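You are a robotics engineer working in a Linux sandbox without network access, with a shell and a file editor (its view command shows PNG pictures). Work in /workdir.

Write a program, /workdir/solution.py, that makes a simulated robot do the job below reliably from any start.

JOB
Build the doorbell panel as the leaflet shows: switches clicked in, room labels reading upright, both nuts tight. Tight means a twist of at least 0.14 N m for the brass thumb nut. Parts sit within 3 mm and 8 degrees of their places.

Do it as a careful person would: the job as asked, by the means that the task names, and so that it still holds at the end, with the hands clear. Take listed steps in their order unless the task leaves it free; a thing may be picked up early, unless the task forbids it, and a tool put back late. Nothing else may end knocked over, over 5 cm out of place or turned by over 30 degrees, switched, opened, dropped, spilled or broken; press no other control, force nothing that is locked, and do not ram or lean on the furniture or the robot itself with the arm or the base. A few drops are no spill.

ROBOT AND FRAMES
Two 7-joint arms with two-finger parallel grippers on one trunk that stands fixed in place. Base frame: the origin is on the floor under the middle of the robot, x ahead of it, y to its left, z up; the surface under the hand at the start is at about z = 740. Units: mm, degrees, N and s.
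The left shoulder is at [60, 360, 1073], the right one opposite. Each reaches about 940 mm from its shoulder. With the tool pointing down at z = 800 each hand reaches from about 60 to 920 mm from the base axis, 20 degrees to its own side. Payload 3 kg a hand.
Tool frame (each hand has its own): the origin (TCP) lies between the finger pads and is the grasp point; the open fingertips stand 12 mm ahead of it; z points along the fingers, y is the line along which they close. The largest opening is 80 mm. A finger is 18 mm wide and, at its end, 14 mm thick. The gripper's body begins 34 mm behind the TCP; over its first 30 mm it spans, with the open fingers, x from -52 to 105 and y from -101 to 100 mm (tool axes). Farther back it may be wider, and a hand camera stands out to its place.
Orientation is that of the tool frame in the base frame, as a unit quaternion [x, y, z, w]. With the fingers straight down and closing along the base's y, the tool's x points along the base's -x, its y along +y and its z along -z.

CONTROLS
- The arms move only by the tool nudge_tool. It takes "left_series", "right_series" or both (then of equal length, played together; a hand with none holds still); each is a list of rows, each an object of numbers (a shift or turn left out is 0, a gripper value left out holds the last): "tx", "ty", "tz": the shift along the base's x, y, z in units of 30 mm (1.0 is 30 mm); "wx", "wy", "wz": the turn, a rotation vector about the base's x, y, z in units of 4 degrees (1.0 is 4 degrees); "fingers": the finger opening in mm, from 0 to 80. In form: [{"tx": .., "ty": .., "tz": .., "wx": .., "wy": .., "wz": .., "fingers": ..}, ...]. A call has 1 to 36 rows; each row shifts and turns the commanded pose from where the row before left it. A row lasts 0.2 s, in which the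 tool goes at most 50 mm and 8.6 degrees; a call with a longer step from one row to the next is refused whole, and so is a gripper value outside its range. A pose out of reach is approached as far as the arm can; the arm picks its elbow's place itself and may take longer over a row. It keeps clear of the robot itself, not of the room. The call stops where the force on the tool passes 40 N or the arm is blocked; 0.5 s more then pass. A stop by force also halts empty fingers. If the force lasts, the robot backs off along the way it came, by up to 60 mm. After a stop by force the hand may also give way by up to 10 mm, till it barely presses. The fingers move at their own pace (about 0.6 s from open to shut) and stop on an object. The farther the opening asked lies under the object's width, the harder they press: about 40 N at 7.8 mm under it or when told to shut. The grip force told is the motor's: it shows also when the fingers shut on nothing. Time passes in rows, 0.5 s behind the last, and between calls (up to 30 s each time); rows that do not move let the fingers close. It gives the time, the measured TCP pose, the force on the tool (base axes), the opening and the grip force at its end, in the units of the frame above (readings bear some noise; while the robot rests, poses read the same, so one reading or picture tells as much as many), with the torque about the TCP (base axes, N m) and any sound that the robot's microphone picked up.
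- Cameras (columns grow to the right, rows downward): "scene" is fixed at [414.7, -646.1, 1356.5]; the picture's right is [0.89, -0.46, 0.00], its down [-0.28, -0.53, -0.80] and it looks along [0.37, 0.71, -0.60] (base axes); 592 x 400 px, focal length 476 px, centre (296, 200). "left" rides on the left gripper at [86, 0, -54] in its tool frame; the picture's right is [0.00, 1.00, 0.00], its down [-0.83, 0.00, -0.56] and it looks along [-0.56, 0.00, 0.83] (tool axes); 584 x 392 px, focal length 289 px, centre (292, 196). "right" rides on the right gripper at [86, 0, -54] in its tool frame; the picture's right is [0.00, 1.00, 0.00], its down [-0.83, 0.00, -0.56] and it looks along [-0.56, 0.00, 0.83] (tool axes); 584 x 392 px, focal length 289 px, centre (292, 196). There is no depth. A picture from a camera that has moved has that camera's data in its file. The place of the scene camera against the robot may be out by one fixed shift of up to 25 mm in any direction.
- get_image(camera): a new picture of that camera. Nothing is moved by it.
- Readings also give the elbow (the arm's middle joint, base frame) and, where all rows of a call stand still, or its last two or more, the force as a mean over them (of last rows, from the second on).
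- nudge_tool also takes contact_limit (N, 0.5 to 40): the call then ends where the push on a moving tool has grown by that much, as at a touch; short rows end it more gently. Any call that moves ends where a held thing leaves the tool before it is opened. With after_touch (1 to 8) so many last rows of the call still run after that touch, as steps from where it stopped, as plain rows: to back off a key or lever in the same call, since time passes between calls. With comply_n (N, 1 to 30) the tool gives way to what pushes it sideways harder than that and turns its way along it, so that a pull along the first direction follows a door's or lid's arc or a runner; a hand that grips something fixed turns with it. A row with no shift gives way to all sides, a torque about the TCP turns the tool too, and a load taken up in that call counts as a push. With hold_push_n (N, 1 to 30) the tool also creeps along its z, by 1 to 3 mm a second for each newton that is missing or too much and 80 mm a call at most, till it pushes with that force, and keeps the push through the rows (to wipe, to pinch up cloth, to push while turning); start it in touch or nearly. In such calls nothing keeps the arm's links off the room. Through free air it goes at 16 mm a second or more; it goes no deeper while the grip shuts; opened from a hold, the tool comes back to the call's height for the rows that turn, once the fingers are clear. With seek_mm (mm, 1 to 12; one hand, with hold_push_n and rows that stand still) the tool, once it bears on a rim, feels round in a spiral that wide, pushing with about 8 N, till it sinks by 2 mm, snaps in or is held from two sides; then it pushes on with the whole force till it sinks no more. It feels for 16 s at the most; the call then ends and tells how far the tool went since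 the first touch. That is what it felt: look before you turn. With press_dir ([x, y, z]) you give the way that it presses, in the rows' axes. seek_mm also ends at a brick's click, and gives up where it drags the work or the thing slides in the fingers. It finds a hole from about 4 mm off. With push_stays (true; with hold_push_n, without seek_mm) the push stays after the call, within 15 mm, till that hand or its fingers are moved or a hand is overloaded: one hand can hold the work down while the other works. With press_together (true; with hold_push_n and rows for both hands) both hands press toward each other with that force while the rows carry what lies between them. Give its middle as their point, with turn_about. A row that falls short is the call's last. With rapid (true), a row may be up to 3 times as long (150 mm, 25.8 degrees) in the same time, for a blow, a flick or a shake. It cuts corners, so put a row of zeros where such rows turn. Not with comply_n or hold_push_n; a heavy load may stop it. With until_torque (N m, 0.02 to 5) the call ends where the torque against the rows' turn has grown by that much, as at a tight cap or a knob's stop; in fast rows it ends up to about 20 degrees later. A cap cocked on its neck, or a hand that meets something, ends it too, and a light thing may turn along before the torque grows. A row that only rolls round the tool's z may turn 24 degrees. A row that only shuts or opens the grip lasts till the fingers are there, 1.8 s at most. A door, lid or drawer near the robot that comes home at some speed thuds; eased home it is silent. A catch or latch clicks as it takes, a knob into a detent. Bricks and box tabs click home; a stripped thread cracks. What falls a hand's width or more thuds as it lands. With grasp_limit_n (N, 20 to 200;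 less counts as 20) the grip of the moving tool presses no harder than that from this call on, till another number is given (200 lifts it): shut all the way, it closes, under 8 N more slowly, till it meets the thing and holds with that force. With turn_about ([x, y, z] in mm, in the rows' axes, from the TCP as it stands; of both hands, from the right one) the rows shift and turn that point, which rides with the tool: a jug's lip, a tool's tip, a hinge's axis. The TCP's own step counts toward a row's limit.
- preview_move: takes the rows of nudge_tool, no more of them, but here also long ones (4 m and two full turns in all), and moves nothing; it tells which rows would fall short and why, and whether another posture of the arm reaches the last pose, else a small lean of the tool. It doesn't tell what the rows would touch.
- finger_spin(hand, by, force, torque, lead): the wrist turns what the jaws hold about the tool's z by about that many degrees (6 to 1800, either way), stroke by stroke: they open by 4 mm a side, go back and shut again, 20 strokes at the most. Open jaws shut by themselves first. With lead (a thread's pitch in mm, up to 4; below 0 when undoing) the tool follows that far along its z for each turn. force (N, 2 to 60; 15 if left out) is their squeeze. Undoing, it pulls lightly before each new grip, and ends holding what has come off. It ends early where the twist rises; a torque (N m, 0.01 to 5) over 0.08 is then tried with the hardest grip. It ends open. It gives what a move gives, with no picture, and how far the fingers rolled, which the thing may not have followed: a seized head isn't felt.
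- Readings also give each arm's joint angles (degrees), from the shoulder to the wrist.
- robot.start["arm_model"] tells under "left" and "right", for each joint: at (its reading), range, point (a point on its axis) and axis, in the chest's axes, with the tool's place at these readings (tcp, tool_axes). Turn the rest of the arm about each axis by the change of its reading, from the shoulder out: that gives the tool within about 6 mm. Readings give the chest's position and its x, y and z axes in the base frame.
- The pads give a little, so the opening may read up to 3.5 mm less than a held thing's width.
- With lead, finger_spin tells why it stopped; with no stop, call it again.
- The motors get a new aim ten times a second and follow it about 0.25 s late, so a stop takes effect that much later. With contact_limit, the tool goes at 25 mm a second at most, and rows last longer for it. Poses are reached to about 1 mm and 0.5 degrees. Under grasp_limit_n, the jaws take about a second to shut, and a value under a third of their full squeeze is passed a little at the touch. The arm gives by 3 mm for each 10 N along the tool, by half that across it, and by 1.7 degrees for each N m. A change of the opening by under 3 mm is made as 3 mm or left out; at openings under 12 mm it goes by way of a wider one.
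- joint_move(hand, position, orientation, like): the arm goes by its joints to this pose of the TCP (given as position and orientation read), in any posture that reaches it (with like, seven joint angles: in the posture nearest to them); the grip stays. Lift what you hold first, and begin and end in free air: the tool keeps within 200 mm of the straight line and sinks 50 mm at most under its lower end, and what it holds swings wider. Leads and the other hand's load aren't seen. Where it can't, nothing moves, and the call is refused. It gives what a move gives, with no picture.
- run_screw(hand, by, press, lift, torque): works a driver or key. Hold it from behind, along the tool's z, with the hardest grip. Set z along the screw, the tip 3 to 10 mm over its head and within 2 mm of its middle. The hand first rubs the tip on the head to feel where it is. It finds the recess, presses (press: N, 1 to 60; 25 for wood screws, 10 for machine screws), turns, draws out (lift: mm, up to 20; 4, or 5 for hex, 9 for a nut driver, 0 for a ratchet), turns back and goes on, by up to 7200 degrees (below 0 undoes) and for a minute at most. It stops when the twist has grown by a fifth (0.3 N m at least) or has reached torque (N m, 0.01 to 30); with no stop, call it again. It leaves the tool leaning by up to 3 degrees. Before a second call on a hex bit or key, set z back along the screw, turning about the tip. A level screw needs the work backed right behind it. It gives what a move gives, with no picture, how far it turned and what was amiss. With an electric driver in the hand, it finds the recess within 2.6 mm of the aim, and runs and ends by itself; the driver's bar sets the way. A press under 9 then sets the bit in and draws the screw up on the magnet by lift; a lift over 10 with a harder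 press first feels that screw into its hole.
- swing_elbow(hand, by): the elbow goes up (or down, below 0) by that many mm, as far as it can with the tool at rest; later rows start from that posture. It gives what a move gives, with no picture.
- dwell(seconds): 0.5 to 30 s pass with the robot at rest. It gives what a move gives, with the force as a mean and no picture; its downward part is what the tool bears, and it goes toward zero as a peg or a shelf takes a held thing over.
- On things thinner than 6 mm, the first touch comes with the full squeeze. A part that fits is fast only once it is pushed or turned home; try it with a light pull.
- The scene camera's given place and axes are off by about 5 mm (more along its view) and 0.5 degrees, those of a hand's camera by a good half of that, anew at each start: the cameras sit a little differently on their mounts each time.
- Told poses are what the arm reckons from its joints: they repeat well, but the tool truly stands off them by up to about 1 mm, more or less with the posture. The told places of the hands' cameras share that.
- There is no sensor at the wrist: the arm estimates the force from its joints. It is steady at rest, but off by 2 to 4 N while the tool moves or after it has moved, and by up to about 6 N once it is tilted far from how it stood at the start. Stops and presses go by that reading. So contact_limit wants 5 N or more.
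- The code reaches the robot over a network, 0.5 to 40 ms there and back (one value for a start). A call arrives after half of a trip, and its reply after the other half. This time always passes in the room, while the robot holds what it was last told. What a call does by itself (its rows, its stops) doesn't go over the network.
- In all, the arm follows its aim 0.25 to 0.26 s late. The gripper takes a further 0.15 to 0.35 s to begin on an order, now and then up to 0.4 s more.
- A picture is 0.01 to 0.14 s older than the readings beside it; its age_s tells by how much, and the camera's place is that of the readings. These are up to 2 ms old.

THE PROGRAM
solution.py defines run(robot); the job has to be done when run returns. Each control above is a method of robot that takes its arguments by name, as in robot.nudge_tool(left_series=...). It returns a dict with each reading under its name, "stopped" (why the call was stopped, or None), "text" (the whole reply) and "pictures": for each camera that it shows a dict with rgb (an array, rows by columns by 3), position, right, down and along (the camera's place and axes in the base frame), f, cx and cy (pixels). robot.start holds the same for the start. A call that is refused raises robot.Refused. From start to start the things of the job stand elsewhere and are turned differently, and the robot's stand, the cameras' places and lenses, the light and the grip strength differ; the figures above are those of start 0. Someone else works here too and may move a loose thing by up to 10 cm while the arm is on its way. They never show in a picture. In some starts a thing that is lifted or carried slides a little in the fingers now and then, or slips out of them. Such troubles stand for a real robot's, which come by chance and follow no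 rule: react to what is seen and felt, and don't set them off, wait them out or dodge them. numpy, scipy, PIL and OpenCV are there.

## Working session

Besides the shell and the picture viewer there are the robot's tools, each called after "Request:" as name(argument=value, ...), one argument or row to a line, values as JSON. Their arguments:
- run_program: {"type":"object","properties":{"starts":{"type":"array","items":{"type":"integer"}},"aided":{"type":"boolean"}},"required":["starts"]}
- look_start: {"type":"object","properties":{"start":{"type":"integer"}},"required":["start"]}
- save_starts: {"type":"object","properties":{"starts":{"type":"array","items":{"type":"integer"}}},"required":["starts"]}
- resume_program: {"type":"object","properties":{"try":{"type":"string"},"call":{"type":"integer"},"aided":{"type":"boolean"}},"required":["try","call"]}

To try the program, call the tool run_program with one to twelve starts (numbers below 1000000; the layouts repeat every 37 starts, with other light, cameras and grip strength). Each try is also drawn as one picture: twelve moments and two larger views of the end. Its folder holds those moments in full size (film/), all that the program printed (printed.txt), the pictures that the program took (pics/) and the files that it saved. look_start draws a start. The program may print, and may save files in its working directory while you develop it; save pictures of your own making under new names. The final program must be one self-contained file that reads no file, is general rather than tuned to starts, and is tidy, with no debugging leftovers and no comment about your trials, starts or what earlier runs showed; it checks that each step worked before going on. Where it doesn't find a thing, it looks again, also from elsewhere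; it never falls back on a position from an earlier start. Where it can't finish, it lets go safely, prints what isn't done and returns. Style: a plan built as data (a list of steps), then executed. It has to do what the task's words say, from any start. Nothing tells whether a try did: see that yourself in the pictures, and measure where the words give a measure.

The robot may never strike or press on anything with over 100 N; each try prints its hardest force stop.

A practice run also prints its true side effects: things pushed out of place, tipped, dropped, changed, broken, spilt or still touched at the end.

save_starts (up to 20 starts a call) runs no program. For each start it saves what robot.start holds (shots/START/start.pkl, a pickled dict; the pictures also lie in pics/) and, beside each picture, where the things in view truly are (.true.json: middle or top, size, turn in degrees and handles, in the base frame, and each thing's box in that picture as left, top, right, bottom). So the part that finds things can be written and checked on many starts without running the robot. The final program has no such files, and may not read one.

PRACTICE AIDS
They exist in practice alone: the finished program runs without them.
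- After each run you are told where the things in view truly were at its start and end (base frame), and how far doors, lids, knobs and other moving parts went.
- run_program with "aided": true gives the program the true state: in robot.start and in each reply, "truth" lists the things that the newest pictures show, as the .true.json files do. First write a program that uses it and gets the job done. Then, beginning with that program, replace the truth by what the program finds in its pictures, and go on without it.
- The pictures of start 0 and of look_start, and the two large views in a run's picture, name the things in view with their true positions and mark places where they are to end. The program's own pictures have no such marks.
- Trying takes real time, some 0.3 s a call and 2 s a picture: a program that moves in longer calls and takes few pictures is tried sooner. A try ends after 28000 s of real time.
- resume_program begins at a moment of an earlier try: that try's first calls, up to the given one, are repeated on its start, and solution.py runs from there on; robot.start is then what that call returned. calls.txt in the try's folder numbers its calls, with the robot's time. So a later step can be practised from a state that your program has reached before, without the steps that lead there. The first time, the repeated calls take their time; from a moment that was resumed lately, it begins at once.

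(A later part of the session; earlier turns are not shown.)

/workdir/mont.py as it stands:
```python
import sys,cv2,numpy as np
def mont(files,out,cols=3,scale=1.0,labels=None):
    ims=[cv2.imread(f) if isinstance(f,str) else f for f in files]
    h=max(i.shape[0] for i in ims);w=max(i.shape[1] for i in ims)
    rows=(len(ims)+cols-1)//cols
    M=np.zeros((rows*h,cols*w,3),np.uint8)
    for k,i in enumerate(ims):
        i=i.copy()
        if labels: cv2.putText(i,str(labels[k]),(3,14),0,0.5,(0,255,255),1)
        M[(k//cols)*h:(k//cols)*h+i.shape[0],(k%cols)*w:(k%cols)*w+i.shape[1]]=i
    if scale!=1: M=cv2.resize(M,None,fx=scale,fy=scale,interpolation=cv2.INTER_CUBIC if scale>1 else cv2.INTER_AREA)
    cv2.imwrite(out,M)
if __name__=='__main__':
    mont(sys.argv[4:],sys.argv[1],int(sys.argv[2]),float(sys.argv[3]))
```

```bash
cd /workdir && cat src/c_seeing.py src/d_arm.py
```

```text
# ---------------------------------------------------------------- finding things

def ramp(value, low, high):
    return np.clip((value - low) / (high - low), 0, 1)


def darkness(r, b, v):
    return ramp(v, 4.9, 4.0) * ramp(r, -0.7, -0.3) * ramp(r, 1.2, 0.7)


def orangeness(r, b, v):
    return ramp(r, 0.3, 0.55) * ramp(r + b, 0.7, 0.4) * ramp(v, 3.6, 4.1)


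def paleness(r, b, v):
    return ramp(np.hypot(r + 0.02, b + 0.02), 0.45, 0.08) * ramp(v, 3.6, 4.5)


def yellowness(r, b, v):
    return ramp(b, -0.6, -1.2) * ramp(r, 0.5, 0.33) * ramp(v, 3.2, 3.9)


def brassiness(r, b, v):
    return ramp(b, -0.9, -1.6) * ramp(r, 0.5, 0.33) * ramp(v, 3.2, 3.9)


def redness(r, b, v):
    return ramp(r, 0.4, 0.8) * ramp(r + b, 0.0, 0.4)


def blueness(r, b, v):
    return ramp(b, 0.1, 0.35) * ramp(r, -0.15, -0.45)


def tealness(r, b, v):
    return ramp(r, -0.15, -0.45) * ramp(np.abs(b), 0.45, 0.25)


def coolness(r, b, v):
    return ramp(r - b, 1.2, -0.2)


@dataclass(frozen=True)
class Kind:
    """A sort of thing: how it looks and how it is handled."""
    name: str
    shape: Shape
    size: tuple             # length, width and height
    period: int             # its shape is the same after this turn; 0 if it is round
    tint: object            # how much a colour is its own, from 0 to 1
    widths: tuple = ()      # between the fingers, taken across and taken lengthwise
    tips: float = 0.0       # height of the fingertips above its foot
    squeeze: float = 200.0  # limit of the grip force
    entry: float = 0.0      # how far it goes down from the mouth of its seat


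BACK_PLATE = Kind("back plate", PLATE, (237, 62, DECK), 360, coolness)
TEAL_TRAY = Kind("tray", TRAY, (260, 200, 12), 180, tealness)
BELL_COVER = Kind("cover", COVER, (230, 56, 24), 360, paleness, (56.4,), 11, 200, STUD_TOP - DECK)
BELL_SWITCH = Kind("switch", SWITCH, (22, 22, 20), 90, darkness, (22, 22), 5.5, 200, SWITCH_RIM - DECK)
BELL_BUTTON = Kind("button", BUTTON, (23, 23, 19), 0, paleness, (18.3, 18.3), 6, 25, 6.5)
THUMB_NUT = Kind("nut", NUT, (22, 22, 16), 0, brassiness, (22.2, 22.2), 3, 25, 4.0)
LABELS = tuple(Kind(f"{colour} label", LABEL, (16, 40, 24), 180, tint, (40, 16.1), 9, 200, LABEL_RIM - DECK)
               for colour, tint in (("red", redness), ("yellow", yellowness), ("blue", blueness)))
SMALL_PARTS = (BELL_SWITCH, BELL_BUTTON, THUMB_NUT, *LABELS)


@dataclass(eq=False)
class Thing:
    kind: Kind
    pose: np.ndarray
    quality: float = 1.0    # how well the pictures bear it out, from 0 to 1

    @property
    def solid(self):
        return self.kind.shape, self.pose

    @property
    def corners(self):
        return apply(self.pose, self.kind.shape.corners)


class Overhead:
    """A picture laid onto a level, as if seen from straight above."""

    def __init__(self, view, z, cell):
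        self.cell = cell
        x, y = np.meshgrid(np.arange(440, 1000, cell), np.arange(-560, 560, cell), indexing="ij")
        self.points = np.dstack([x, y, np.full(x.shape, z)])
        pixels = view.project(self.points)
        self.known = view.contains(pixels)
        self.known[self.known] = view.sees(self.points[self.known], margin=2.0)
        self.colours = colours(sample(cv2.GaussianBlur(view.rgb, (0, 0), 0.45 * cell), pixels))

    def mean(self, values, boxes, turn):
        """For each cell, the mean of the values in boxes (x, y, length, width) around it, and the part known."""
        half = max(np.hypot(abs(x) + length / 2, abs(y) + width / 2) for x, y, length, width in boxes) // self.cell
        ticks = np.arange(-half, half + 1) * self.cell
        local = np.stack(np.meshgrid(ticks, ticks, indexing="ij"), -1) @ frame(yaw=turn)[:2, :2]
        kernel = np.any([(np.abs(local - (x, y)) <= (length / 2, width / 2)).all(-1)
                         for x, y, length, width in boxes], 0).astype(np.float32)
        known, total = (cv2.filter2D(image.astype(np.float32), -1, kernel / kernel.sum(),
                                     borderType=cv2.BORDER_CONSTANT) for image in (self.known, values * self.known))
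        return total / np.maximum(known, 1e-3), known

    def patches(self, kind, count):
        """Rough poses of the patches of the kind's size and colour that stand out most."""
        length, width, _ = kind.size
        if kind in SMALL_PARTS:
            turns, body = (0,), [(0, 0, 18, 18)]
            around = [[(26 * i, 26 * j, 10 + 40 * abs(j), 10 + 40 * abs(i))]
                      for i, j in ((1, 0), (-1, 0), (0, 1), (0, -1))]
        else:
            turns, body = range(-90, 90, 5), [(0, 0, length, width)]
            around = [[(0, s * (width / 2 + 12), length, 16)] for s in (-1, 1)]
            around.append([(s * (length / 2 + 12), 0, 16, width) for s in (-1, 1)])
        tint = kind.tint(*self.colours)
        best, best_turn = np.zeros(tint.shape), np.zeros(tint.shape)
        for turn in turns:
            inside, known = self.mean(tint, body, turn)
            steps = [(inside - outside) * (seen > 0.1)
                     for outside, seen in (self.mean(tint, boxes, turn) for boxes in around)]
            score = np.sort(steps, 0)[:2].mean(0) * ramp(known, 0.3, 0.8)
            best_turn[score > best] = turn
            best = np.maximum(best, score)
        found = []
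        while len(found) < count and best.max() > 0.08:
            cell = np.unravel_index(best.argmax(), best.shape)
            found.append(frame(*self.points[cell], best_turn[cell]))
            best[np.linalg.norm(self.points - self.points[cell], axis=-1) < max(22, 0.6 * width)] = 0
        return found


def silhouette(view, kind, pose, reach):
    """Slides a thing's silhouette over the picture by up to reach mm, to where its colour stands out most.

    The quality of the result is how much it stands out there."""
    middle = apply(pose, [0, 0, kind.size[2] / 2])
    centre, scale = view.project(middle), view.focal / np.linalg.norm(middle - view.eye)
    outlines = [view.project(apply(pose, hull)) - centre for hull in kind.shape.hulls]
    rim, slide = int(4 * scale) + 2, int(reach * scale)
    half = int(min(np.abs(np.vstack(outlines)).max(), 200)) + rim
    mask = np.zeros((2 * half + 1,) * 2, np.uint8)
    for outline in outlines:
        cv2.fillConvexPoly(mask, cv2.convexHull(np.round((outline + half) * 16).astype(np.int32)), 1, shift=4)
    gap = cv2.distanceTransform(1 - mask, cv2.DIST_L2, 3)
    ring = (gap > 1) & (gap < rim)
    window = cv2.getRectSubPix(view.tinted(kind.tint), (2 * (half + slide) + 1,) * 2,
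                               tuple(np.clip(centre, 0, np.array(view.rgb.shape[1::-1]) - 1)))
    scores = cv2.matchTemplate(window, (mask / mask.sum() - ring / ring.sum()).astype(np.float32), cv2.TM_CCORR)
    _, best, _, at = cv2.minMaxLoc(scores)
    return Thing(kind, shifted(pose, *(view.on_level(centre + at - slide, middle[2]) - middle)), best)


def judged(view, kind, pose, share, others=()):
    """A thing at this pose, with a quality from its edges and, if it is small, from its colour."""
    quality = share * search(view, kind.shape, pose, 0, 1.0, others=others)[1]
    if kind in SMALL_PARTS:
        quality = np.sqrt(quality * max(0.0, silhouette(view, kind, pose, 0).quality))
    if kind is BELL_SWITCH:
        stem = view.project(apply(pose, [[(0, 0, 18.5), (0, 0, 17)]]))
        quality *= 0.3 + 0.7 * sample(view.tinted(orangeness), stem).mean()
    return Thing(kind, pose, float(quality))


def match(view, kind, pose, radius, turns=(0,), others=(), height=0.4):
    """The best fit of a level thing around a pose."""
    spacing = max(1.0, radius / 6)
    pose, _ = search(view, kind.shape, pose, radius, spacing, turns, others)
    if spacing > 1.2:
        turn = np.diff(turns).min() / 3 if len(turns) > 1 else 0
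        pose, _ = search(view, kind.shape, pose, spacing, spacing / 3, sorted({-turn, 0, turn}), others)
    spread = (5, 5, height, 0.01, 0.01, 5 if kind.period else 0.01)
    return judged(view, kind, *fit([view], kind.shape, pose, spread, others), others)


def best_of(things):
    return max(things, key=lambda thing: thing.quality, default=None)


def reads_upright(view, pose):
    """Whether a label's print is upright toward its x axis: the gap before the number is then on the right."""
    x, y = np.meshgrid(np.arange(-4.5, 5.1, 0.25), np.arange(-11.5, 11.6, 0.25), indexing="ij")
    face = sample(view.tone, view.project(apply(pose, np.dstack([x, y, np.full(x.shape, 24.0)]))))
    ink = np.convolve(face.std(0).sum(-1), np.ones(7), "valid")
    return ink[:15].min() < ink[-15:].min()


def find_large(view, kind, foot):
    """The likeliest large things of a kind in a picture, standing at about this height."""
    edges = view.reduced(tealness) if kind is TEAL_TRAY else view
    return [best_of(match(edges, kind, shifted(spun(pose, turn), z=-kind.size[2]), 15, (-5, -2.5, 0, 2.5, 5), height=1)
                    for turn in range(0, kind.period, 180))
            for pose in Overhead(view, foot + kind.size[2], 4.0).patches(kind, 3)]


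def table_edge(views):
    """The table's near edge as x = a + b y: the one straight step of colour that all views agree on."""
    lines = [(a, b) for b in np.arange(-0.2, 0.201, 0.01) for a in np.arange(450, 700, 2.0)]
    y = np.arange(-400, 401, 10.0)
    points = np.array([np.c_[a + b * y, y, np.full(len(y), TABLE)] for a, b in lines])
    scores = np.full(len(lines), np.inf)
    for view in views:
        near, far = (view.project(points + (shift, 0, 0)) for shift in (-3.5, 3.5))
        known = view.contains(near) & view.contains(far)
        step = np.dstack(colours(sample(view.rgb, far))) - np.dstack(colours(sample(view.rgb, near)))
        step = (np.tanh(np.linalg.norm(step, axis=-1) / 0.25) * known).sum(1) / np.maximum(known.sum(1), 1)
        scores = np.minimum(scores, np.where(known.sum(1) > 15, step, 0))
    return lines[scores.argmax()] if scores.max() > 0.55 else None


# ---------------------------------------------------------------- arms

DOWN = np.diag([-1.0, 1.0, -1.0, 1.0])      # the tool pointing down, its camera toward the robot
MOUNT = np.array([[0, -0.8263, -0.5632, 86.0], [1, 0, 0, 0], [0, -0.5632, 0.8263, -54.4], [0, 0, 0, 1]])
TIP = 12.0                                  # fingertips ahead of the TCP


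def tool_pose(x, y, z, yaw=0.0, tilt=0.0):
    """The tool pointing down; a positive tilt swings the fingers away from the camera's side."""
    return frame(x, y, z, yaw) @ turned([0, -tilt, 0]) @ DOWN


@lru_cache(maxsize=None)
def underside(shut, opening):
    """Points on the gripper's underside in the tool frame, with the way of its fingers between two openings."""
    finger = np.vstack([patch((-half, half), (shut / 2, opening / 2 + thickness), z, 3.5)
                        for half, thickness, z in ((9, 14, TIP), (10.5, 20, -6), (11, 28, -20))])
    return np.vstack([finger, finger * (1, -1, 1),
                      patch((-35, 35), (-101, 101), -34, 7), patch((-52, 105), (-28, 28), -34, 7)])


class Hand:
    """One arm with its gripper and camera. It keeps track of the pose that the arm is aiming at."""

    def __init__(self, robot, side):
        self.robot, self.side = robot, side
        self.outward = 1 if side == "left" else -1
        self.shoulder = np.array([60.0, 360.0 * self.outward, 1073.0])
        self.mount = MOUNT.copy()
        self.reply, self.aim, self.samples = robot.start, None, 0
        self.take(robot.start, None)

    def reading(self, name):
        return self.reply[f"{self.side}_{name}"]

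    @property
    def opening(self):
        return self.reading("gripper_width")

    def take(self, reply, aim):
        """Notes a reply; the aim is drawn toward the readings, which scatter around it."""
        self.reply = reply
        self.pose = np.eye(4)
        self.pose[:3, :3] = Rotation.from_quat(self.reading("orientation")).as_matrix()
        self.pose[:3, 3] = self.reading("position")
        miss = None if aim is None else step_between(aim, self.pose)
        if miss is None or np.abs(miss).max() > 2.5:
            self.aim, self.samples = self.pose.copy(), 1
        else:
            self.samples = min(self.samples + 1, 8)
            self.aim = stepped(aim, miss / self.samples)
        return reply

    def yaw_of(self, pose):
        """The pose's heading, counted within the range of the wrist."""
        middle = -70.0 * self.outward
        return middle + wrap(heading(pose) - middle)

    def margin(self, pose):
        """How many mm the arm has to spare at this pose; below 0 it is out of reach."""
        if abs(self.yaw_of(pose) + 70.0 * self.outward) > 145:
            return -1000.0
        axis = pose[:3, 2]
        reach = pose[:3, 3] - 207.0 * axis - self.shoulder
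        along = reach @ axis
        return 716.0 - np.hypot(along, np.linalg.norm(reach - along * axis) - 88.0)

    def path(self, start, end, pace):
        """Poses from one to another, at most pace mm apart."""
        yaws = self.yaw_of(start), self.yaw_of(end)
        leans = [turn_of(frame(yaw=-yaw) @ pose @ DOWN) for yaw, pose in zip(yaws, (start, end))]
        turn = np.hypot(yaws[1] - yaws[0], np.linalg.norm(leans[1] - leans[0]))
        count = int(np.ceil(max(np.linalg.norm(end[:3, 3] - start[:3, 3]) / pace, turn / min(7.5, pace / 2), 1)))
        return [frame(*(start[:3, 3] * (1 - t) + end[:3, 3] * t), yaws[0] * (1 - t) + yaws[1] * t)
                @ turned(leans[0] * (1 - t) + leans[1] * t) @ DOWN for t in np.linspace(0, 1, count + 1)]

    def nudge(self, rows, **options):
        return self.robot.nudge_tool(**{f"{self.side}_series": rows}, **options)

    def move(self, *poses, pace=35.0, opening=None, **options):
        """Goes through the poses. Gives whether nothing stopped it."""
        path = [self.aim] + [pose for a, b in zip((self.aim, *poses), poses) for pose in self.path(a, b, pace)[1:]]
        steps = [step_between(a, b) / [30, 30, 30, 4, 4, 4] for a, b in zip(path, path[1:])]
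        rows = [dict(zip(("tx", "ty", "tz", "wx", "wy", "wz"), map(float, step))) for step in steps]
        if opening is not None:
            rows[0]["fingers"] = float(opening)
        for first in range(0, len(rows), 36):
            reply = self.nudge(rows[first:first + 36], **options)
            if reply["stopped"]:
                self.take(reply, None)
                return False
        self.take(reply, poses[-1])
        return True

    def press(self, force, rows=({},) * 5, **options):
        """Pushes along the fingers with this force. Gives the reply."""
        return self.take(self.nudge(list(rows), hold_push_n=force, **options), None)

    def jaws(self, opening, **options):
        self.take(self.nudge([{"fingers": float(opening)}, {}], **options), self.aim)

    def look(self):
        picture = self.robot.get_image(camera=self.side)["pictures"][self.side]
        axes = np.column_stack([picture["right"], picture["down"], picture["along"]])
        tool = self.pose.copy()
        tool[:3, :3] = Rotation.from_matrix(axes @ MOUNT[:3, :3].T).as_matrix()
        return View(picture, tool, self.mount, self.opening)

    def calibrate(self, view):
        """Corrects the camera's place on the hand by where it sees the finger pads."""
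        pads, tries = view.fingers[0], []
        for depth in range(-15, 16, 3):
            start = shifted(view.tool, *(view.camera[:3, 2] * depth))
            points, pixels, normals, signs = view.edges(pads, start, None)
            for du in np.arange(-20, 21, 1.5):
                moved = pixels + np.c_[np.full(27, du), np.linspace(-19.5, 19.5, 27)][:, None]
                step = sample(view.tone, moved + 1.5 * normals) - sample(view.tone, moved - 1.5 * normals)
                scores = np.tanh(np.abs(step.mean(-1)) / 3).mean(1)
                slide = (moved - pixels)[scores.argmax(), 0] * (85.0 + depth) / view.focal
                tries.append((scores.max(), shifted(start, *(view.camera[:3, :2] @ slide))))
        start = max(tries, key=lambda entry: entry[0])[1]
        found, share = fit([view], pads, start, (10, 10, 10, 1e-3, 1e-3, 1e-3), None, (5, 4, 3, 2, 2))
        if share > 0.7:
            self.mount = inverse(found) @ view.camera
        return share > 0.7
```

```bash
cd /workdir && cat src/e_bench.py src/f_grips.py
```

```text
# ---------------------------------------------------------------- what is on the table

class Relief:
    """Heights of things on a raster of 1 mm, grown sideways by a margin. Behind x = back it rises steeply."""

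    ORIGIN = np.array([350.0, -700.0])

    def __init__(self, things, margin=0, back=np.inf):
        self.heights = np.full((750, 1400), TABLE, np.float32)
        hulls = [apply(thing.pose, hull) for thing in things for hull in thing.kind.shape.hulls]
        for hull in sorted(hulls, key=lambda points: points[:, 2].max()):
            outline = cv2.convexHull(np.round((hull[:, :2] - self.ORIGIN)[:, ::-1] * 16).astype(np.int32))
            cv2.fillConvexPoly(self.heights, outline, float(hull[:, 2].max()), shift=4)
        self.heights = cv2.dilate(self.heights, cv2.getStructuringElement(cv2.MORPH_ELLIPSE, (2 * margin + 1,) * 2))
        behind = self.ORIGIN[0] + np.arange(len(self.heights)) - back
        self.heights[behind > 30] = TABLE + 1.7 * behind[behind > 30, None]

    def under(self, points):
        cells = np.clip(np.round(points[:, :2] - self.ORIGIN).astype(int), 0, np.array(self.heights.shape) - 1)
        return self.heights[cells[:, 0], cells[:, 1]]

    def headroom(self, pose, points):
        """The least height above the relief of these points, given in the pose's frame."""
        points = apply(pose, points)
        return float((points[:, 2] - self.under(points)).min())


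def footprint(kind, margin=0.0):
    x, y = np.abs(kind.shape.corners[:, :2]).max(0) + margin
    return patch((-x, x), (-y, y), 0, 4)


class Bench:
    """What the pictures have shown of the table and the things on it."""

    def __init__(self):
        self.plate = None       # pose of the back plate
        self.trays = []
        self.loose = []
        self.strays = set()     # kinds of which one may have come to lie on the plate
        self.mounted = []       # kinds and places, in the plate's frame
        self.edge = None        # the table's near edge: x = edge[0] + edge[1] * y
        self.back = np.inf      # the work lies before this x

    def panel(self):
        """The plate and what has been mounted on it."""
        if self.plate is None:
            return []
        return [Thing(BACK_PLATE, self.plate)] + [Thing(kind, self.plate @ place) for kind, place in self.mounted]

    def covered(self):
        return any(kind is BELL_COVER for kind, _ in self.mounted)

    def relief(self, margin, without=None):
        things = self.panel() + self.trays + [thing for thing in self.loose if thing is not without]
        return Relief(things, margin, self.back)

    def inset(self, pose):
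        """How far a pose lies behind the table's edge."""
        return pose[0, 3] - self.edge[0] - self.edge[1] * pose[1, 3]

    def floor(self, point):
        """Height of the table or the tray at a point."""
        inside = any((np.abs(apply(inverse(tray.pose), point)[:2]) < (129, 99)).all() for tray in self.trays)
        return TABLE + TRAY_FLOOR * inside

    def over_plate(self, point, margin=0.0):
        return self.plate is not None and bool(
            (np.abs(apply(inverse(self.plate), point)[:2]) < (128 + margin, 55 + margin)).all())

    def resting_places(self, view, kind, point):
        """Where a part could stand that the picture shows in the direction of this point."""
        on_plate = [WOOD, DECK + 24] if self.covered() else [WOOD, DECK, LABEL_RIM - 1]
        for level in [0.0, TRAY_FLOOR] + on_plate * (kind in self.strays):
            foot = view.on_level(view.project(point), TABLE + level + 0.45 * kind.size[2])
            foot[2] = TABLE + level
            if self.over_plate(foot) if level in on_plate else foot[2] == self.floor(foot):
                if level in on_plate or not self.over_plate(foot):
                    yield frame(*foot)

    def measure(self, view, kind, pose, radius=4):
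        """Looks for a loose part around a pose, and for a label also reads which way is up."""
        others = [thing.solid for thing in self.panel()] if self.over_plate(pose[:3, 3], 20) else ()
        turns = (0,) if not kind.period else (-8, -4, 0, 4, 8)
        thing = match(view, kind, pose, radius, turns, others)
        if kind in LABELS and not reads_upright(view, thing.pose):
            thing.pose = spun(thing.pose, 180)
        return thing

    def notice(self, view):
        """Brings the list of loose small parts up to date with a picture."""
        above, found = Overhead(view, TABLE + 10, 2.0), []
        for kind in SMALL_PARTS:
            mounted = [view.project(thing.corners).mean(0) for thing in self.panel() if thing.kind is kind]
            for pose in above.patches(kind, 8):
                size = 14 * view.focal / np.linalg.norm(pose[:3, 3] - view.eye)
                if any(np.linalg.norm(view.project(pose[:3, 3]) - pixel) < size for pixel in mounted):
                    continue
                for foot in self.resting_places(view, kind, pose[:3, 3]):
                    rough = best_of(silhouette(view, kind, spun(foot, turn), 18)
                                    for turn in range(0, kind.period or 1, 10))
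                    if rough.quality > 0.1:
                        tries = (0, 22.5, 45, 67.5) if kind is BELL_SWITCH else (0,)
                        found.append(best_of(self.measure(view, kind, spun(rough.pose, turn)) for turn in tries))
        found = [thing for thing in found if thing.quality > 0.3 and view.sees(thing.corners).all()
                 and thing.pose[0, 3] < self.back + 20]
        found += [thing for thing in self.loose if not self.is_gone(view, thing)
                  and not any(other.kind is thing.kind and apart(thing.pose, other.pose) < 16 for other in found)]
        self.loose = []
        for thing in sorted(found, key=lambda entry: -entry.quality):
            if all(apart(thing.pose, other.pose) > 18 for other in self.loose):
                self.loose.append(thing)

    def is_gone(self, view, thing):
        """Whether the picture shows that a small part is no longer where it was."""
        return (thing.kind in SMALL_PARTS and view.sees(thing.corners, margin=3.0).all()
                and view.sees(thing.corners, [other.solid for other in self.panel()]).mean() > 0.4
                and silhouette(view, thing.kind, thing.pose, 6).quality < 0.12)

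    def notice_large(self, views):
        """Finds the plate, the trays and the loose cover in overviews."""
        if self.covered():
            cover = best_of(thing for view in views for thing in find_large(view, BELL_COVER, TABLE + DECK))
            if cover and cover.quality > 0.4:
                self.plate = frame(*cover.pose[:2, 3], TABLE, heading(cover.pose))
        else:
            plate = best_of(thing for view in views for thing in find_large(view, BACK_PLATE, TABLE))
            if plate and plate.quality > (0.25 if self.mounted else 0.36):
                self.plate = frame(*plate.pose[:2, 3], TABLE, heading(plate.pose))
            cover = best_of(thing for view in views for thing in find_large(view, BELL_COVER, TABLE + TRAY_FLOOR))
            if cover and cover.quality > 0.45:
                self.loose = [thing for thing in self.loose if thing.kind is not BELL_COVER] + [cover]
        for view in views:
            for tray in find_large(view, TEAL_TRAY, TABLE):
                if tray.quality > 0.42 and view.sees(tray.corners).mean() > 0.6:
                    self.trays = [other for other in self.trays if apart(other.pose, tray.pose) > 150] + [tray]

    def follow_plate(self, views, held=()):
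        """Measures the plate anew in close pictures; held is what the hand shows in each. Gives whether it did."""
        lead = next(thing for thing in self.panel() if thing.kind is (BELL_COVER if self.covered() else BACK_PLATE))
        on_top = [thing for thing in self.panel()[1:] if thing.kind is THUMB_NUT or not self.covered()]
        others = [thing.solid for thing in on_top + list(held)]
        for radius, turns in ((4, (-1, 0, 1)), (15, range(-9, 10, 3))):
            seen = match(views[0], lead.kind, lead.pose, radius, turns, others, height=1.0)
            if seen.quality > 0.25:
                pose, _ = fit(views, lead.kind.shape, seen.pose, (5, 5, 1, 0.01, 0.01, 5), others, (2, 1.5))
                self.plate = pose @ inverse(lead.pose) @ self.plate
                return True
        return False


# ---------------------------------------------------------------- choosing grips and places

SPARE_REACH = 3.0       # mm that an arm must have to spare
SPARE_ROOM = 1.5        # mm that the gripper must keep above anything


@dataclass
class Grip:
    """A way to take a thing, and where the thing is to go."""
    hand: Hand
    tool: np.ndarray
    width: float
    opening: float
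    cost: float
    spot: np.ndarray = None     # the thing's pose at a halfway stop, if it needs one

    def fits(self, relief, tool):
        return (self.hand.margin(tool) > SPARE_REACH
                and relief.headroom(tool, underside(self.width, self.opening)) > SPARE_ROOM)


def grips(hands, thing, tilts, lengthwise):
    """The ways to take a thing, the best first."""
    kind, options = thing.kind, []
    turns = range(0, 360, 15) if not kind.period else range(0, 360, 90 if lengthwise or kind.period == 90 else 180)
    offsets = (0, -30, 30, -60, 60) if kind is BELL_COVER else (0, -4, 4)
    for hand, turn, tilt, slack, higher, offset in product(hands, turns, tilts, (11, 7, 4), (0, 2, 4), offsets):
        yaw = wrap(turn + heading(thing.pose) * bool(kind.period))
        cost = abs(yaw) / 30 + abs(tilt) / 2 + (11 - slack) / 2 + 2.5 * higher + 1.5 * abs(offset) ** 0.5
        rank = cost + hands.index(hand) - hand.outward * thing.pose[1, 3] / 300
        options.append((rank, cost, hand, yaw, kind.widths[turn % 180 == 90], tilt, slack, higher, offset))
    for _, cost, hand, yaw, width, tilt, slack, higher, offset in sorted(options, key=lambda option: option[0]):
        tool = tool_pose(*thing.pose[:3, 3], yaw, tilt)
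        tool[:2, 3] += offset * tool[:2, 0] - 6.0 * tool[:2, 2]
        tool[2, 3] += kind.tips + higher + TIP * np.cos(np.radians(tilt)) + 9 * abs(np.sin(np.radians(tilt)))
        yield Grip(hand, tool, width, width + 2 * slack, cost)


def in_hand(thing, tool):
    """The thing's pose in the tool frame once the fingers have centred it and turned it square to them."""
    off = wrap(heading(thing.pose) - heading(tool), 90)
    alike = thing.kind.period in (0, 90)
    held = inverse(tool) @ frame(*thing.pose[:3, 3], heading(tool) if alike else heading(thing.pose) - off)
    held[1, 3] = 0.0
    return held


def tool_at(hand, kind, held, seat):
    """The tool's pose that brings a held thing to its seat, the way round that suits the wrist best."""
    turns = (0, 180) if kind.period in (0, 90) else (0,)
    return min((spun(seat, turn) @ inverse(held) for turn in turns), key=lambda tool: abs(wrap(heading(tool))))


def direct_grip(hands, thing, seat, relief):
    """The best grip with which one hand can take the thing and also put it into its seat."""
    for grip in grips(hands, thing, (0,), False):
        there = tool_at(grip.hand, thing.kind, in_hand(thing, grip.tool), seat)
        if grip.hand.margin(there) > SPARE_REACH and grip.fits(relief, grip.tool):
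            return grip
    return None


def free_spots(bench, thing, near):
    """Poses for the thing on flat ground with nothing close by, those nearest to a pose first."""
    relief = bench.relief(6, thing)
    ground = footprint(thing.kind, 2.0)
    spots = [frame(x, y, 0, heading(thing.pose)) for x in range(560, 860, 10) for y in range(-420, 421, 10)]
    for spot in sorted(spots, key=lambda pose: apart(pose, near)):
        spot[2, 3] = bench.floor(spot[:3, 3])
        if bench.inset(spot) > 50 and (np.abs(relief.under(apply(spot, ground)) - spot[2, 3]) < 1.5).all():
            yield spot


def relay_grip(hands, bench, thing, seat, relief):
    """The best grip with which the thing can be moved to where a direct grip is possible."""
    able = [hand for hand in hands if hand.margin(tool_pose(*seat[:3, 3] + (0, 0, 20))) > SPARE_REACH]
    tried = set()
    for grip in grips(hands, thing, range(-32, 33, 4), True):
        if grip.hand in tried or not grip.fits(relief, grip.tool):
            continue
        tried.add(grip.hand)
        held = inverse(grip.tool) @ thing.pose
        for spot in free_spots(bench, thing, thing.pose):
            if (any(hand.margin(tool_pose(*spot[:3, 3] + (0, 0, 20))) > 20 for hand in able)
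                    and grip.fits(relief, spot @ inverse(held))):
                onward = direct_grip(hands, Thing(thing.kind, spot), seat, relief)
                if onward and onward.cost < 5:
                    grip.spot = spot
                    return grip
    return None


def berth(hands, bench):
    """Where to slide the plate, along a free way, so that the hands reach its places."""
    relief, ground = Relief(bench.trays + bench.loose, 4), footprint(BACK_PLATE)
    near_end = -np.sign(bench.plate[0, 0])
    options = []
    for along, across, turn in product(range(0, 261, 10), range(-40, 41, 10), range(-12, 13, 4)):
        goal = bench.plate @ frame(near_end * along, across, 0, turn)
        if bench.inset(goal) > 70:
            spare = np.array([[hand.margin(goal @ tool_pose(x, 0, 45) @ frame(yaw=90 + 90 * near_end)) for hand in hands]
                              for x in SWITCH_X + LABEL_X + STUD_X])
            cost = (20 * max(0, 12 - spare.max(1).min()) + 8 * (spare < 8).sum()
                    + max(0, 110 - bench.inset(goal)) / 3 + along / 20 + abs(across) / 3 + abs(turn) / 2)
            options.append((cost, goal))

    def crowding(pose):
        return (relief.under(apply(pose, ground)) > TABLE + 1).sum()

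    for _, goal in sorted(options, key=lambda option: option[0]):
        step = step_between(bench.plate, goal)
        if all(crowding(stepped(bench.plate, t * step)) <= crowding(bench.plate) for t in np.linspace(0, 1, 20)):
            return goal
    return bench.plate
```

```bash
cd /workdir && cat src/g_skills.py src/h_plan.py
```

```text
# ---------------------------------------------------------------- skills

SAFE_HEIGHT = 835.0     # an empty hand passes over everything at this height
LOOK_HEIGHT = 818.0
NUT_TORQUE = 0.21       # N m, half as much again as is asked for
THREAD_PITCH = 1.0
OVERVIEWS = {"left": (595, 170, 1010), "right": (560, -170, 1010)}
CLOSER_VIEWS = [(680, 200, 930), (680, -200, 930), (670, 360, 930), (670, -360, 930), (690, 20, 930),
                (600, 250, 900), (600, -250, 900), (600, 0, 900), (760, 230, 900), (760, -230, 900)]


class Setback(Exception):
    """A step did not go as it should and may be tried again."""


@dataclass
class Load:
    """A thing in a hand."""
    grip: Grip
    kind: Kind
    held: np.ndarray        # its pose in the tool frame

    @property
    def hand(self):
        return self.grip.hand

    @property
    def thing(self):
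        return Thing(self.kind, self.hand.pose @ self.held)


class Builder:
    """Builds the panel with two hands, of which one works at a time."""

    def __init__(self, robot):
        self.robot = robot
        self.hands = [Hand(robot, "left"), Hand(robot, "right")]
        self.bench = Bench()
        self.parked, self.calibrated = set(), set()
        self.load = None
        self.home = None            # where the plate lay before it was drawn near
        self.failed = []            # tool poses of grips that came to nothing

    # ---- moving and looking

    def _on_side(self, y):
        return self.hands[0 if y > 0 else 1]

    def _go(self, hand, goal, opening=None):
        """Moves an empty hand over the top of everything."""
        poses = [shifted(pose, z=SAFE_HEIGHT - pose[2, 3]) for pose in (hand.aim, goal)
                 if pose[2, 3] < SAFE_HEIGHT - 1]
        if apart(hand.aim, goal) < 12 and np.abs(step_between(hand.aim, goal)[3:]).max() < 10:
            poses = []
        elif hand.aim[2, 3] < SAFE_HEIGHT - 1:
            hand.move(poses.pop(0))
        if not hand.move(*poses, goal, opening=opening) or np.abs(step_between(hand.pose, goal)).max() > 6:
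            raise Setback("the arm did not get where it was sent")

    def park(self, hand):
        if hand not in self.parked:
            self._go(hand, tool_pose(480, 400 * hand.outward, 980))
            self.parked.add(hand)

    def travel(self, hand, goal, opening=None):
        for other in self.hands:
            if other is not hand:
                self.park(other)
        self.parked.discard(hand)
        self._go(hand, goal, opening)

    def view_from(self, hand, x, y, z):
        """A picture from well above the table. The first good one also calibrates the camera."""
        self.travel(hand, tool_pose(x, y, z), 80)
        view = hand.look()
        if hand not in self.calibrated and hand.calibrate(view):
            self.calibrated.add(hand)
            view = hand.look()
        return view

    def look_from_above(self, hand, pose):
        goal = tool_pose(*pose[:2, 3], 860)
        while hand.margin(goal) < 10:
            goal = shifted(goal, x=-10)
        self.travel(hand, goal, 80)
        return hand.look()

    def overview(self, shift=0.0):
        """Looks over the whole table with both hands."""
        views = []
        for hand in sorted(self.hands, key=lambda hand: hand in self.parked):
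            x, y, z = OVERVIEWS[hand.side]
            views.append(self.view_from(hand, x - shift, y - shift * hand.outward, z))
        self.bench.notice_large(views)
        return views

    def survey(self):
        bench = self.bench
        for hand in self.hands:
            if hand.calibrate(hand.look()):
                self.calibrated.add(hand)
        for shift in (0, 40, -40, 80):
            views = self.overview(shift)
            bench.edge = bench.edge or table_edge(views)
            if bench.edge and bench.plate is not None and len(bench.trays) == 2:
                break
        if not bench.edge or bench.plate is None:
            raise Setback("the back plate or the table's edge was not found")
        bench.back = max(thing.corners[:, 0].max() for thing in bench.panel() + bench.trays)
        for view in views:
            bench.notice(view)

    def find(self, kind):
        """A loose part of this kind, one that lies on the plate first. Looks around till it has one."""
        bench = self.bench
        for point in CLOSER_VIEWS + [None]:
            known = [thing for thing in bench.loose if thing.kind is kind]
            if known:
                return min(known, key=lambda thing: apart(thing.pose, bench.plate) - 300 * min(thing.quality, 0.5)
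                           - 500 * bench.over_plate(thing.pose[:3, 3], 30))
            if kind is BELL_COVER:
                self.overview(np.random.default_rng(len(self.failed)).uniform(-40, 60))
            elif point:
                bench.notice(self.view_from(self._on_side(point[1]), *point))
        raise Setback(f"no {kind.name} was found")

    def refind_plate(self, hand):
        """Measures the plate from close above, and searches the table for it if it is not where it was."""
        if not self.bench.follow_plate([self.look_from_above(hand, self.bench.plate)]):
            self.overview()
            if not self.bench.follow_plate([self.look_from_above(hand, self.bench.plate)]):
                raise Setback("the back plate was not found")

    # ---- sliding the plate

    def slide_plate(self, goal):
        """Takes the panel by its nearest label socket, or by the cover there, and slides it to a pose."""
        bench = self.bench
        x = min(LABEL_X, key=lambda x: x * bench.plate[0, 0])
        width, tips = (56.4, DECK + 11) if bench.covered() else (46.6, DECK + 2.5)
        held = frame(x, 0, 0, 0 if bench.plate[0, 0] > 0 else 180) @ tool_pose(0, 0, tips + TIP)
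        hand = max(self.hands, key=lambda hand: min(hand.margin(pose @ held) for pose in (bench.plate, goal)))
        before = bench.plate
        self.refind_plate(hand)
        if apart(before, bench.plate) > 20:
            raise Setback("the back plate has been moved")
        tool = frame(*bench.plate[:2, 3], TABLE, heading(bench.plate)) @ held
        while hand.margin(tool) < SPARE_REACH and lean(tool) < 15:
            tool = tool @ turned([0, -2, 0])
        held = inverse(frame(*bench.plate[:2, 3], TABLE, heading(bench.plate))) @ tool
        end = frame(*goal[:2, 3], TABLE, heading(goal)) @ held
        path = [pose for pose in hand.path(tool, end, 5) if hand.margin(pose) > 0]
        self.travel(hand, shifted(tool, z=25), width + 20)
        if not path or not hand.move(tool, pace=10, contact_limit=8):
            raise Setback("the plate could not be taken")
        hand.jaws(0, grasp_limit_n=30)
        if abs(hand.opening - width) < 4:
            hand.move(path[-1], pace=10)
            bench.plate = levelled(hand.pose @ inverse(held))
        hand.jaws(width + 20)
        self.refind_plate(hand)
        if not path or apart(bench.plate, path[-1] @ inverse(held)) > 12:
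            raise Setback("the plate did not follow the hand")

    def draw_plate_near(self):
        start, goal = self.bench.plate, berth(self.hands, self.bench)
        if apart(start, goal) > 12:
            try:
                self.slide_plate(goal)
            except Setback:
                start = None if apart(start, goal) > 0 and self.bench.plate is None else start
                raise
            finally:
                self.home = start if self.home is None else self.home

    def put_plate_back(self):
        if self.home is not None:
            self.slide_plate(self.home)

    # ---- taking, carrying and setting down

    def choose(self, thing, seat):
        relief = self.bench.relief(2, thing)
        hands = sorted(self.hands, key=lambda hand: hand in self.parked)
        grip = direct_grip(hands, thing, seat, relief) or relay_grip(hands, self.bench, thing, seat, relief)
        if grip is None:
            self.bench.loose.remove(thing)
            raise Setback(f"the {thing.kind.name} cannot be taken where it lies")
        return grip

    def look_at(self, thing, grip):
        """Looks at a loose thing from above its grip. Gives the thing as it is now, or None if it is not there."""
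        bench, hand = self.bench, grip.hand
        self.travel(hand, shifted(grip.tool, z=max(LOOK_HEIGHT - grip.tool[2, 3], 45)), min(80, grip.opening + 16))
        view = hand.look()
        bench.loose.remove(thing)
        if thing.kind is BELL_COVER:
            seen = bench.measure(view, BELL_COVER, thing.pose, 8)
            bench.loose += [seen] * (seen.quality > 0.4)
        bench.notice(view)
        return min((other for other in bench.loose if other.kind is thing.kind and apart(other.pose, thing.pose) < 18),
                   key=lambda other: apart(other.pose, thing.pose), default=None)

    def grasp(self, thing, grip):
        """Closes the fingers on a thing after a last look at it. Gives whether it was still there."""
        bench, hand, kind = self.bench, grip.hand, thing.kind
        self.travel(hand, shifted(grip.tool, z=24), grip.opening)
        view = hand.look()
        seen = match(view, kind, thing.pose, 3, (-2, 0, 2) if kind.period else (0,))
        if seen.quality < 0.25 or apart(seen.pose, thing.pose) > 4:
            if kind is BELL_COVER or bench.is_gone(view, thing):
                bench.loose.remove(thing)
                return False
            seen = thing
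        tool = shifted(grip.tool, *(seen.pose - thing.pose)[:2, 3])
        if not hand.move(shifted(tool, z=12), tool, pace=6, contact_limit=8) and hand.pose[2, 3] > tool[2, 3] + 2:
            raise Setback(f"the fingers met something beside the {kind.name}")
        hand.jaws(0, grasp_limit_n=kind.squeeze)
        bench.loose.remove(thing)
        if not -4 < hand.opening - grip.width < 2:
            hand.jaws(grip.opening)
            raise Setback(f"the fingers did not close on the {kind.name}")
        self.load = Load(grip, kind, in_hand(seen, hand.pose))
        return True

    def check_hold(self):
        """Raises a setback, after looking where it went, if the load has left the fingers."""
        load = self.load
        if load.hand.opening < load.grip.width - 5 or "left the tool" in (load.hand.reply.get("stopped") or ""):
            self.load, fell = None, load.thing.pose
            self.bench.strays.add(load.kind)
            load.hand.move(shifted(load.hand.aim, z=max(5.0, SAFE_HEIGHT - load.hand.aim[2, 3])))
            self.bench.notice(self.look_from_above(load.hand, fell))
            raise Setback(f"the {load.kind.name} slipped out of the fingers")

    def carry(self, goal):
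        """Takes the load to a tool pose, no higher than the things on the way ask for."""
        load, hand = self.load, self.load.hand
        relief = self.bench.relief(5)
        points = np.vstack([underside(load.grip.width, load.grip.width), apply(load.held, footprint(load.kind))])
        height = max(pose[2, 3] + max(0.0, 5 - relief.headroom(pose, points)) for pose in hand.path(hand.aim, goal, 5))
        for pose, pace in ((shifted(hand.aim, z=height - hand.aim[2, 3]), 12),
                           (shifted(goal, z=height - goal[2, 3]), 20), (goal, 12)):
            if np.abs(step_between(hand.aim, pose)).max() > 0.3:
                arrived = hand.move(pose, pace=pace)
                self.check_hold()
                if not arrived:
                    raise Setback(f"the {load.kind.name} met something on its way")

    def inspect_load(self, view):
        """Measures how the load sits in the fingers. Gives whether it sits level."""
        load = self.load
        kind, prior = load.kind, view.tool @ load.held
        twist = 1.0 if kind.period else 0.01
        start, _ = search(view, kind.shape, prior, 2, 1.0)
        pose, share = fit([view], kind.shape, start, (1, 0.5, 1, 0.01, 0.01, twist), prior=prior)
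        load.held = inverse(view.tool) @ pose
        return share > 0.5

    def let_go(self):
        load, self.load = self.load, None
        load.hand.jaws(load.grip.width + 12)
        load.hand.move(shifted(load.hand.aim, z=32), pace=12)

    def set_down(self, spot):
        load, hand = self.load, self.load.hand
        tool = shifted(load.grip.tool, *(spot[:3, 3] - (load.grip.tool @ load.held)[:3, 3]))
        self.carry(shifted(tool, z=6))
        hand.move(shifted(tool, z=-1), pace=2, contact_limit=5)
        self.check_hold()
        self.bench.loose.append(Thing(load.kind, frame(*load.thing.pose[:2, 3], spot[2, 3], heading(load.thing.pose))))
        self.let_go()

    def fetch(self, kind, place):
        """Takes a part of this kind in such a way that the hand can bring it to its place."""
        for _ in range(10):
            thing = self.find(kind)
            first = self.choose(thing, self.bench.plate @ place)
            thing = self.look_at(thing, first)
            if thing is None:
                continue
            grip = self.choose(thing, self.bench.plate @ place)
            if grip.hand is first.hand and self.grasp(thing, grip):
                if grip.spot is None:
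                    return
                self.set_down(grip.spot)
        raise Setback(f"no {kind.name} could be taken")

    # ---- mounting

    def align(self, place):
        """Brings the load just over its place. Gives the tool's pose at which it will be seated."""
        load, hand, bench = self.load, self.load.hand, self.bench
        above = load.kind.entry + 6

        def seated():
            return tool_at(hand, load.kind, load.held, bench.plate @ place)

        for _ in range(4):
            views, goal = [], seated()
            for aside in (-60, 60) if load.kind is BELL_COVER else (0,):
                self.carry(shifted(goal @ frame(y=aside), z=above))
                views.append(hand.look())
            if not self.inspect_load(views[-1]):
                raise Setback(f"the {load.kind.name} sits askew in the fingers")
            if not bench.follow_plate(views, [Thing(load.kind, views[0].tool @ load.held)]):
                raise Setback("the back plate is not where it was")
            if np.abs(step_between(goal, seated())).max() < 2.0:
                break
        self.carry(shifted(seated(), z=above - 2))
        return seated()

    def insert(self, seat):
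        """Lowers the load into its seat, feeling for the opening if it bears on the rim."""
        hand, kind = self.load.hand, self.load.kind
        hand.move(shifted(seat, z=0.5), pace=3 if kind is BELL_COVER else 2, contact_limit=6)
        self.check_hold()
        if hand.pose[2, 3] > seat[2, 3] + 2.0:
            hand.press(12, seek_mm=2.5)
            self.check_hold()
        if hand.pose[2, 3] > seat[2, 3] + 2.0:
            raise Setback(f"the {kind.name} did not go down into its place")

    def click_in(self, seat):
        """Presses a switch into its socket till it snaps."""
        hand = self.load.hand
        hand.move(shifted(seat, z=0.5), pace=2, contact_limit=6)
        heard = "snap" in hand.reply["text"]
        for force in (14, 26, 38):
            self.check_hold()
            if not heard:
                on_rim = hand.pose[2, 3] > seat[2, 3] + BELL_SWITCH.entry - 1.3
                heard = "snap" in hand.press(force, **({"seek_mm": 2.5} if on_rim else {}))["text"]
        if not heard and hand.pose[2, 3] > seat[2, 3] + 1.0:
            raise Setback("the switch did not click in")

    def screw_on(self, seat):
        """Starts a nut on its stud and spins it down till it is tight."""
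        hand = self.load.hand
        hand.move(shifted(seat, z=6), pace=2, contact_limit=5)
        self.check_hold()
        hand.press(6)
        if hand.pose[2, 3] > seat[2, 3] + 8:
            hand.press(8, seek_mm=2.5)
        self.check_hold()
        if hand.pose[2, 3] > seat[2, 3] + 8:
            raise Setback("the nut did not go onto its stud")
        self.load, rolled, stops = None, 0.0, 0
        while stops < 2:
            reply = hand.take(self.robot.finger_spin(hand=hand.side, by=1800 if not stops else 120, force=15,
                                                     torque=NUT_TORQUE, lead=THREAD_PITCH), None)
            rolled += abs(reply["fingers rolled"])
            stops = stops + 1 if "torque" in (reply["stopped"] or "") else 0
            if rolled > 5000:
                raise Setback("the nut turns without getting tight")
            left = max(0.0, 6.0 - THREAD_PITCH * rolled / 360)
            hand.move(frame(*seat[:2, 3], seat[2, 3] + left + 0.5, heading(hand.aim)) @ DOWN)
        hand.move(shifted(hand.aim, z=32), pace=12)

    def confirm(self, hand, kind, place):
        """Looks whether the part that was let go sits in its place."""
        bench, view = self.bench, hand.look()
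        bench.mounted.append((kind, place))
        bench.follow_plate([view])
        seen = match(view, kind, bench.plate @ place, 2, height=3.0)
        off = step_between(bench.plate @ place, seen.pose)
        if seen.quality < 0.2 or np.abs(off[:3]).max() > 3.5:
            bench.mounted.pop()
            bench.strays.add(kind)
            bench.notice(self.look_from_above(hand, bench.plate @ place))
            raise Setback(f"the {kind.name} is not seen in its place")

    def mount(self, kind, x, height, fasten):
        place = frame(x, 0, height)
        if self.load is None:
            self.fetch(kind, place)
        hand = self.load.hand
        fasten(self, self.align(place))
        if self.load:
            self.let_go()
        self.confirm(hand, kind, place)

    def recover(self):
        """Puts down whatever is held and lifts the hands off the work."""
        if self.load:
            spot = next(free_spots(self.bench, self.load.thing, self.load.grip.tool))
            self.set_down(spot)

    def withdraw(self):
        for hand in self.hands:
            self.park(hand)


# ---------------------------------------------------------------- the plan

@dataclass(frozen=True)
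class Step:
    name: str
    action: object
    arguments: tuple = ()


PLAN = [
    Step("find the parts", Builder.survey),
    Step("draw the back plate within reach", Builder.draw_plate_near),
    *[Step(f"click in switch {number}", Builder.mount, (BELL_SWITCH, x, DECK, Builder.click_in))
      for number, x in enumerate(SWITCH_X, 1)],
    *[Step(f"set the {kind.name} upright", Builder.mount, (kind, x, DECK, Builder.insert))
      for kind, x in zip(LABELS, LABEL_X)],
    *[Step(f"set button {number}", Builder.mount, (BELL_BUTTON, x, 34.5, Builder.insert))
      for number, x in enumerate(SWITCH_X, 1)],
    Step("put the cover on", Builder.mount, (BELL_COVER, 0.0, DECK, Builder.insert)),
    *[Step(f"tighten nut {number}", Builder.mount, (THUMB_NUT, x, DECK + 24, Builder.screw_on))
      for number, x in enumerate(STUD_X, 1)],
    Step("slide the panel back to where the plate lay", Builder.put_plate_back),
]
ATTEMPTS = 5


def attempt(robot, action, *arguments):
    """Gives None if the action went through, else what went wrong."""
    try:
        action(*arguments)
    except (Setback, robot.Refused) as trouble:
        return str(trouble)
    return None


def run(robot):
    builder = Builder(robot)
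    undone = list(PLAN)
    failures = 0
    while undone and failures < ATTEMPTS:
        step = undone[0]
        trouble = attempt(robot, step.action, builder, *step.arguments)
        if trouble:
            print(f"{step.name}: {trouble}")
            attempt(robot, builder.recover)
            failures += 1
        else:
            undone.pop(0)
            failures = 0
    attempt(robot, builder.withdraw)
    print("Not done: " + "; ".join(step.name for step in undone) if undone else "The doorbell panel is built.")
```

View /workdir/start0/pics/000_scene.png

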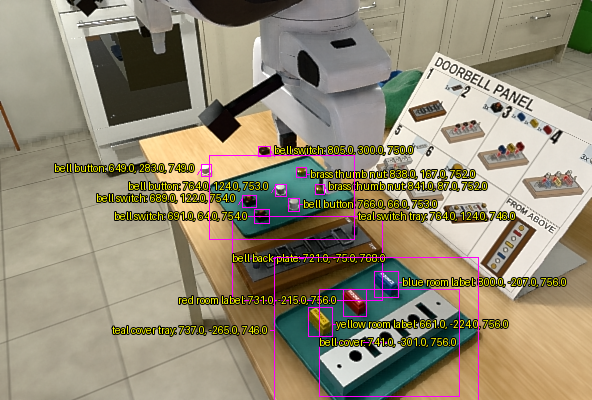

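```bash
cd /workdir && ls runs runs/016* runs/015* | head -70; cat runs/016*/trace.txt | cut -c1-260 | tail -40; cat exp5.py; cat lk.py ds.py
```

```text
runs:
004_start1
005_start0
006_start0
007_start0
008_start0
009_start0
010_start0
011_start0
012_start0
013_start12
013_start13
013_start17
013_start22
013_start25
013_start27
013_start3
013_start31
013_start33
013_start34
013_start5
013_start9
014_start7
015_start7
016_start7

runs/015_start7:
calls.txt
film
film.png
log.pkl
pics
printed.txt
solution.py
trace.txt

runs/016_start7:
calls.txt
film
film.png
printed.txt
solution.py
def run(robot):
    L=Hand(robot,'left')
    for f in(10,14,18,22,26,30):
        try: r=L.press(f,comply_n=2)
        except robot.Refused as e: print('ref',e); r=L.press(f)
        print(f,r['left_position'],r['left_ft_force'],r['clock'],r['text'].split('\n')[-1][:80],r['stopped'])
        if 'snap' in r['text']: break
    L.jaws(34); print(L.pose[:3,3])
    for k in range(3): L.take(L.nudge([{'tz':10/30}]),None); print(L.pose[:3,3],L.reply['left_ft_force'])
# lk.py RUN cols scale callnumbers...  -> v/a.png
import sys
from ds import *
log=load(sys.argv[1]); ims=[]
for n in sys.argv[4:]:
    o=dec(log[int(n)][2]); ims.append(np.clip((list(o['pictures'].values())[0]['rgb'][:,:,::-1]/255.)**.7*255,0,255).astype(np.uint8).copy())
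mont(ims,'v/a.png',int(sys.argv[2]),float(sys.argv[3]),sys.argv[4:])
"""views(run) -> list of (call no, side, View, truth list) from a run's log.pkl, with the cameras calibrated as in the program"""
import pickle,glob,cv2,numpy as np,re
from core import *
from mont import mont
class Fake:
    def __init__(s,start): s.start=start
    def get_image(s,camera): return s.next
def dec(o):
    o=dict(o); o['pictures']={k:{a:(cv2.imdecode(np.frombuffer(b,np.uint8),1) if a=='rgb' else b) for a,b in v.items()} for k,v in o['pictures'].items()}; return o
def load(run): return pickle.load(open(glob.glob(f'/workdir/runs/{run}')[0]+'/log.pkl','rb'))
def views(run,only=None):
    log=load(run); rb=Fake(log[0][2]); H={s:Hand(rb,s) for s in('left','right')}; done=set(); out=[]
    for i,(n,kw,o) in enumerate(log[1:],1):
        if isinstance(o,str) or n=='preview_move': continue
        if n!='get_image':
            for h in H.values(): h.take(o,None)
            continue
        s=kw['camera']
        if s=='scene' or (only is not None and s in done and i not in only): continue
        rb.next=dec(o); v=H[s].look()
        if s not in done:
            if H[s].calibrate(v): done.add(s)
            v=H[s].look()
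        if only is None or i in only: out.append((i,s,v,o.get('truth')))
    return out
def tpose(t): return frame(t['centre'][0],t['centre'][1],t['foot_top_z'][0],t['yaw']+90)
def bright(v): return np.clip((v.rgb[:,:,::-1]/255.)**.7*255,0,255).astype(np.uint8).copy()
def overlay(v,shape,pose,half=70,scale=4,others=()):
    _,px,_,_=v.edges(shape,pose,others); c=v.project(apply(pose,[0,0,10]))
    M=np.array([[scale,0,(half-c[0])*scale],[0,scale,(half-c[1])*scale]])
    im=cv2.warpAffine(bright(v),M,(2*half*scale,2*half*scale),flags=cv2.INTER_CUBIC)
    for p in px@M[:,:2].T+M[:,2]: cv2.circle(im,tuple(int(round(a*16)) for a in p),20,(255,0,255),-1,cv2.LINE_AA,4)
    return imcat: 'runs/016*/trace.txt': No such file or directory
```

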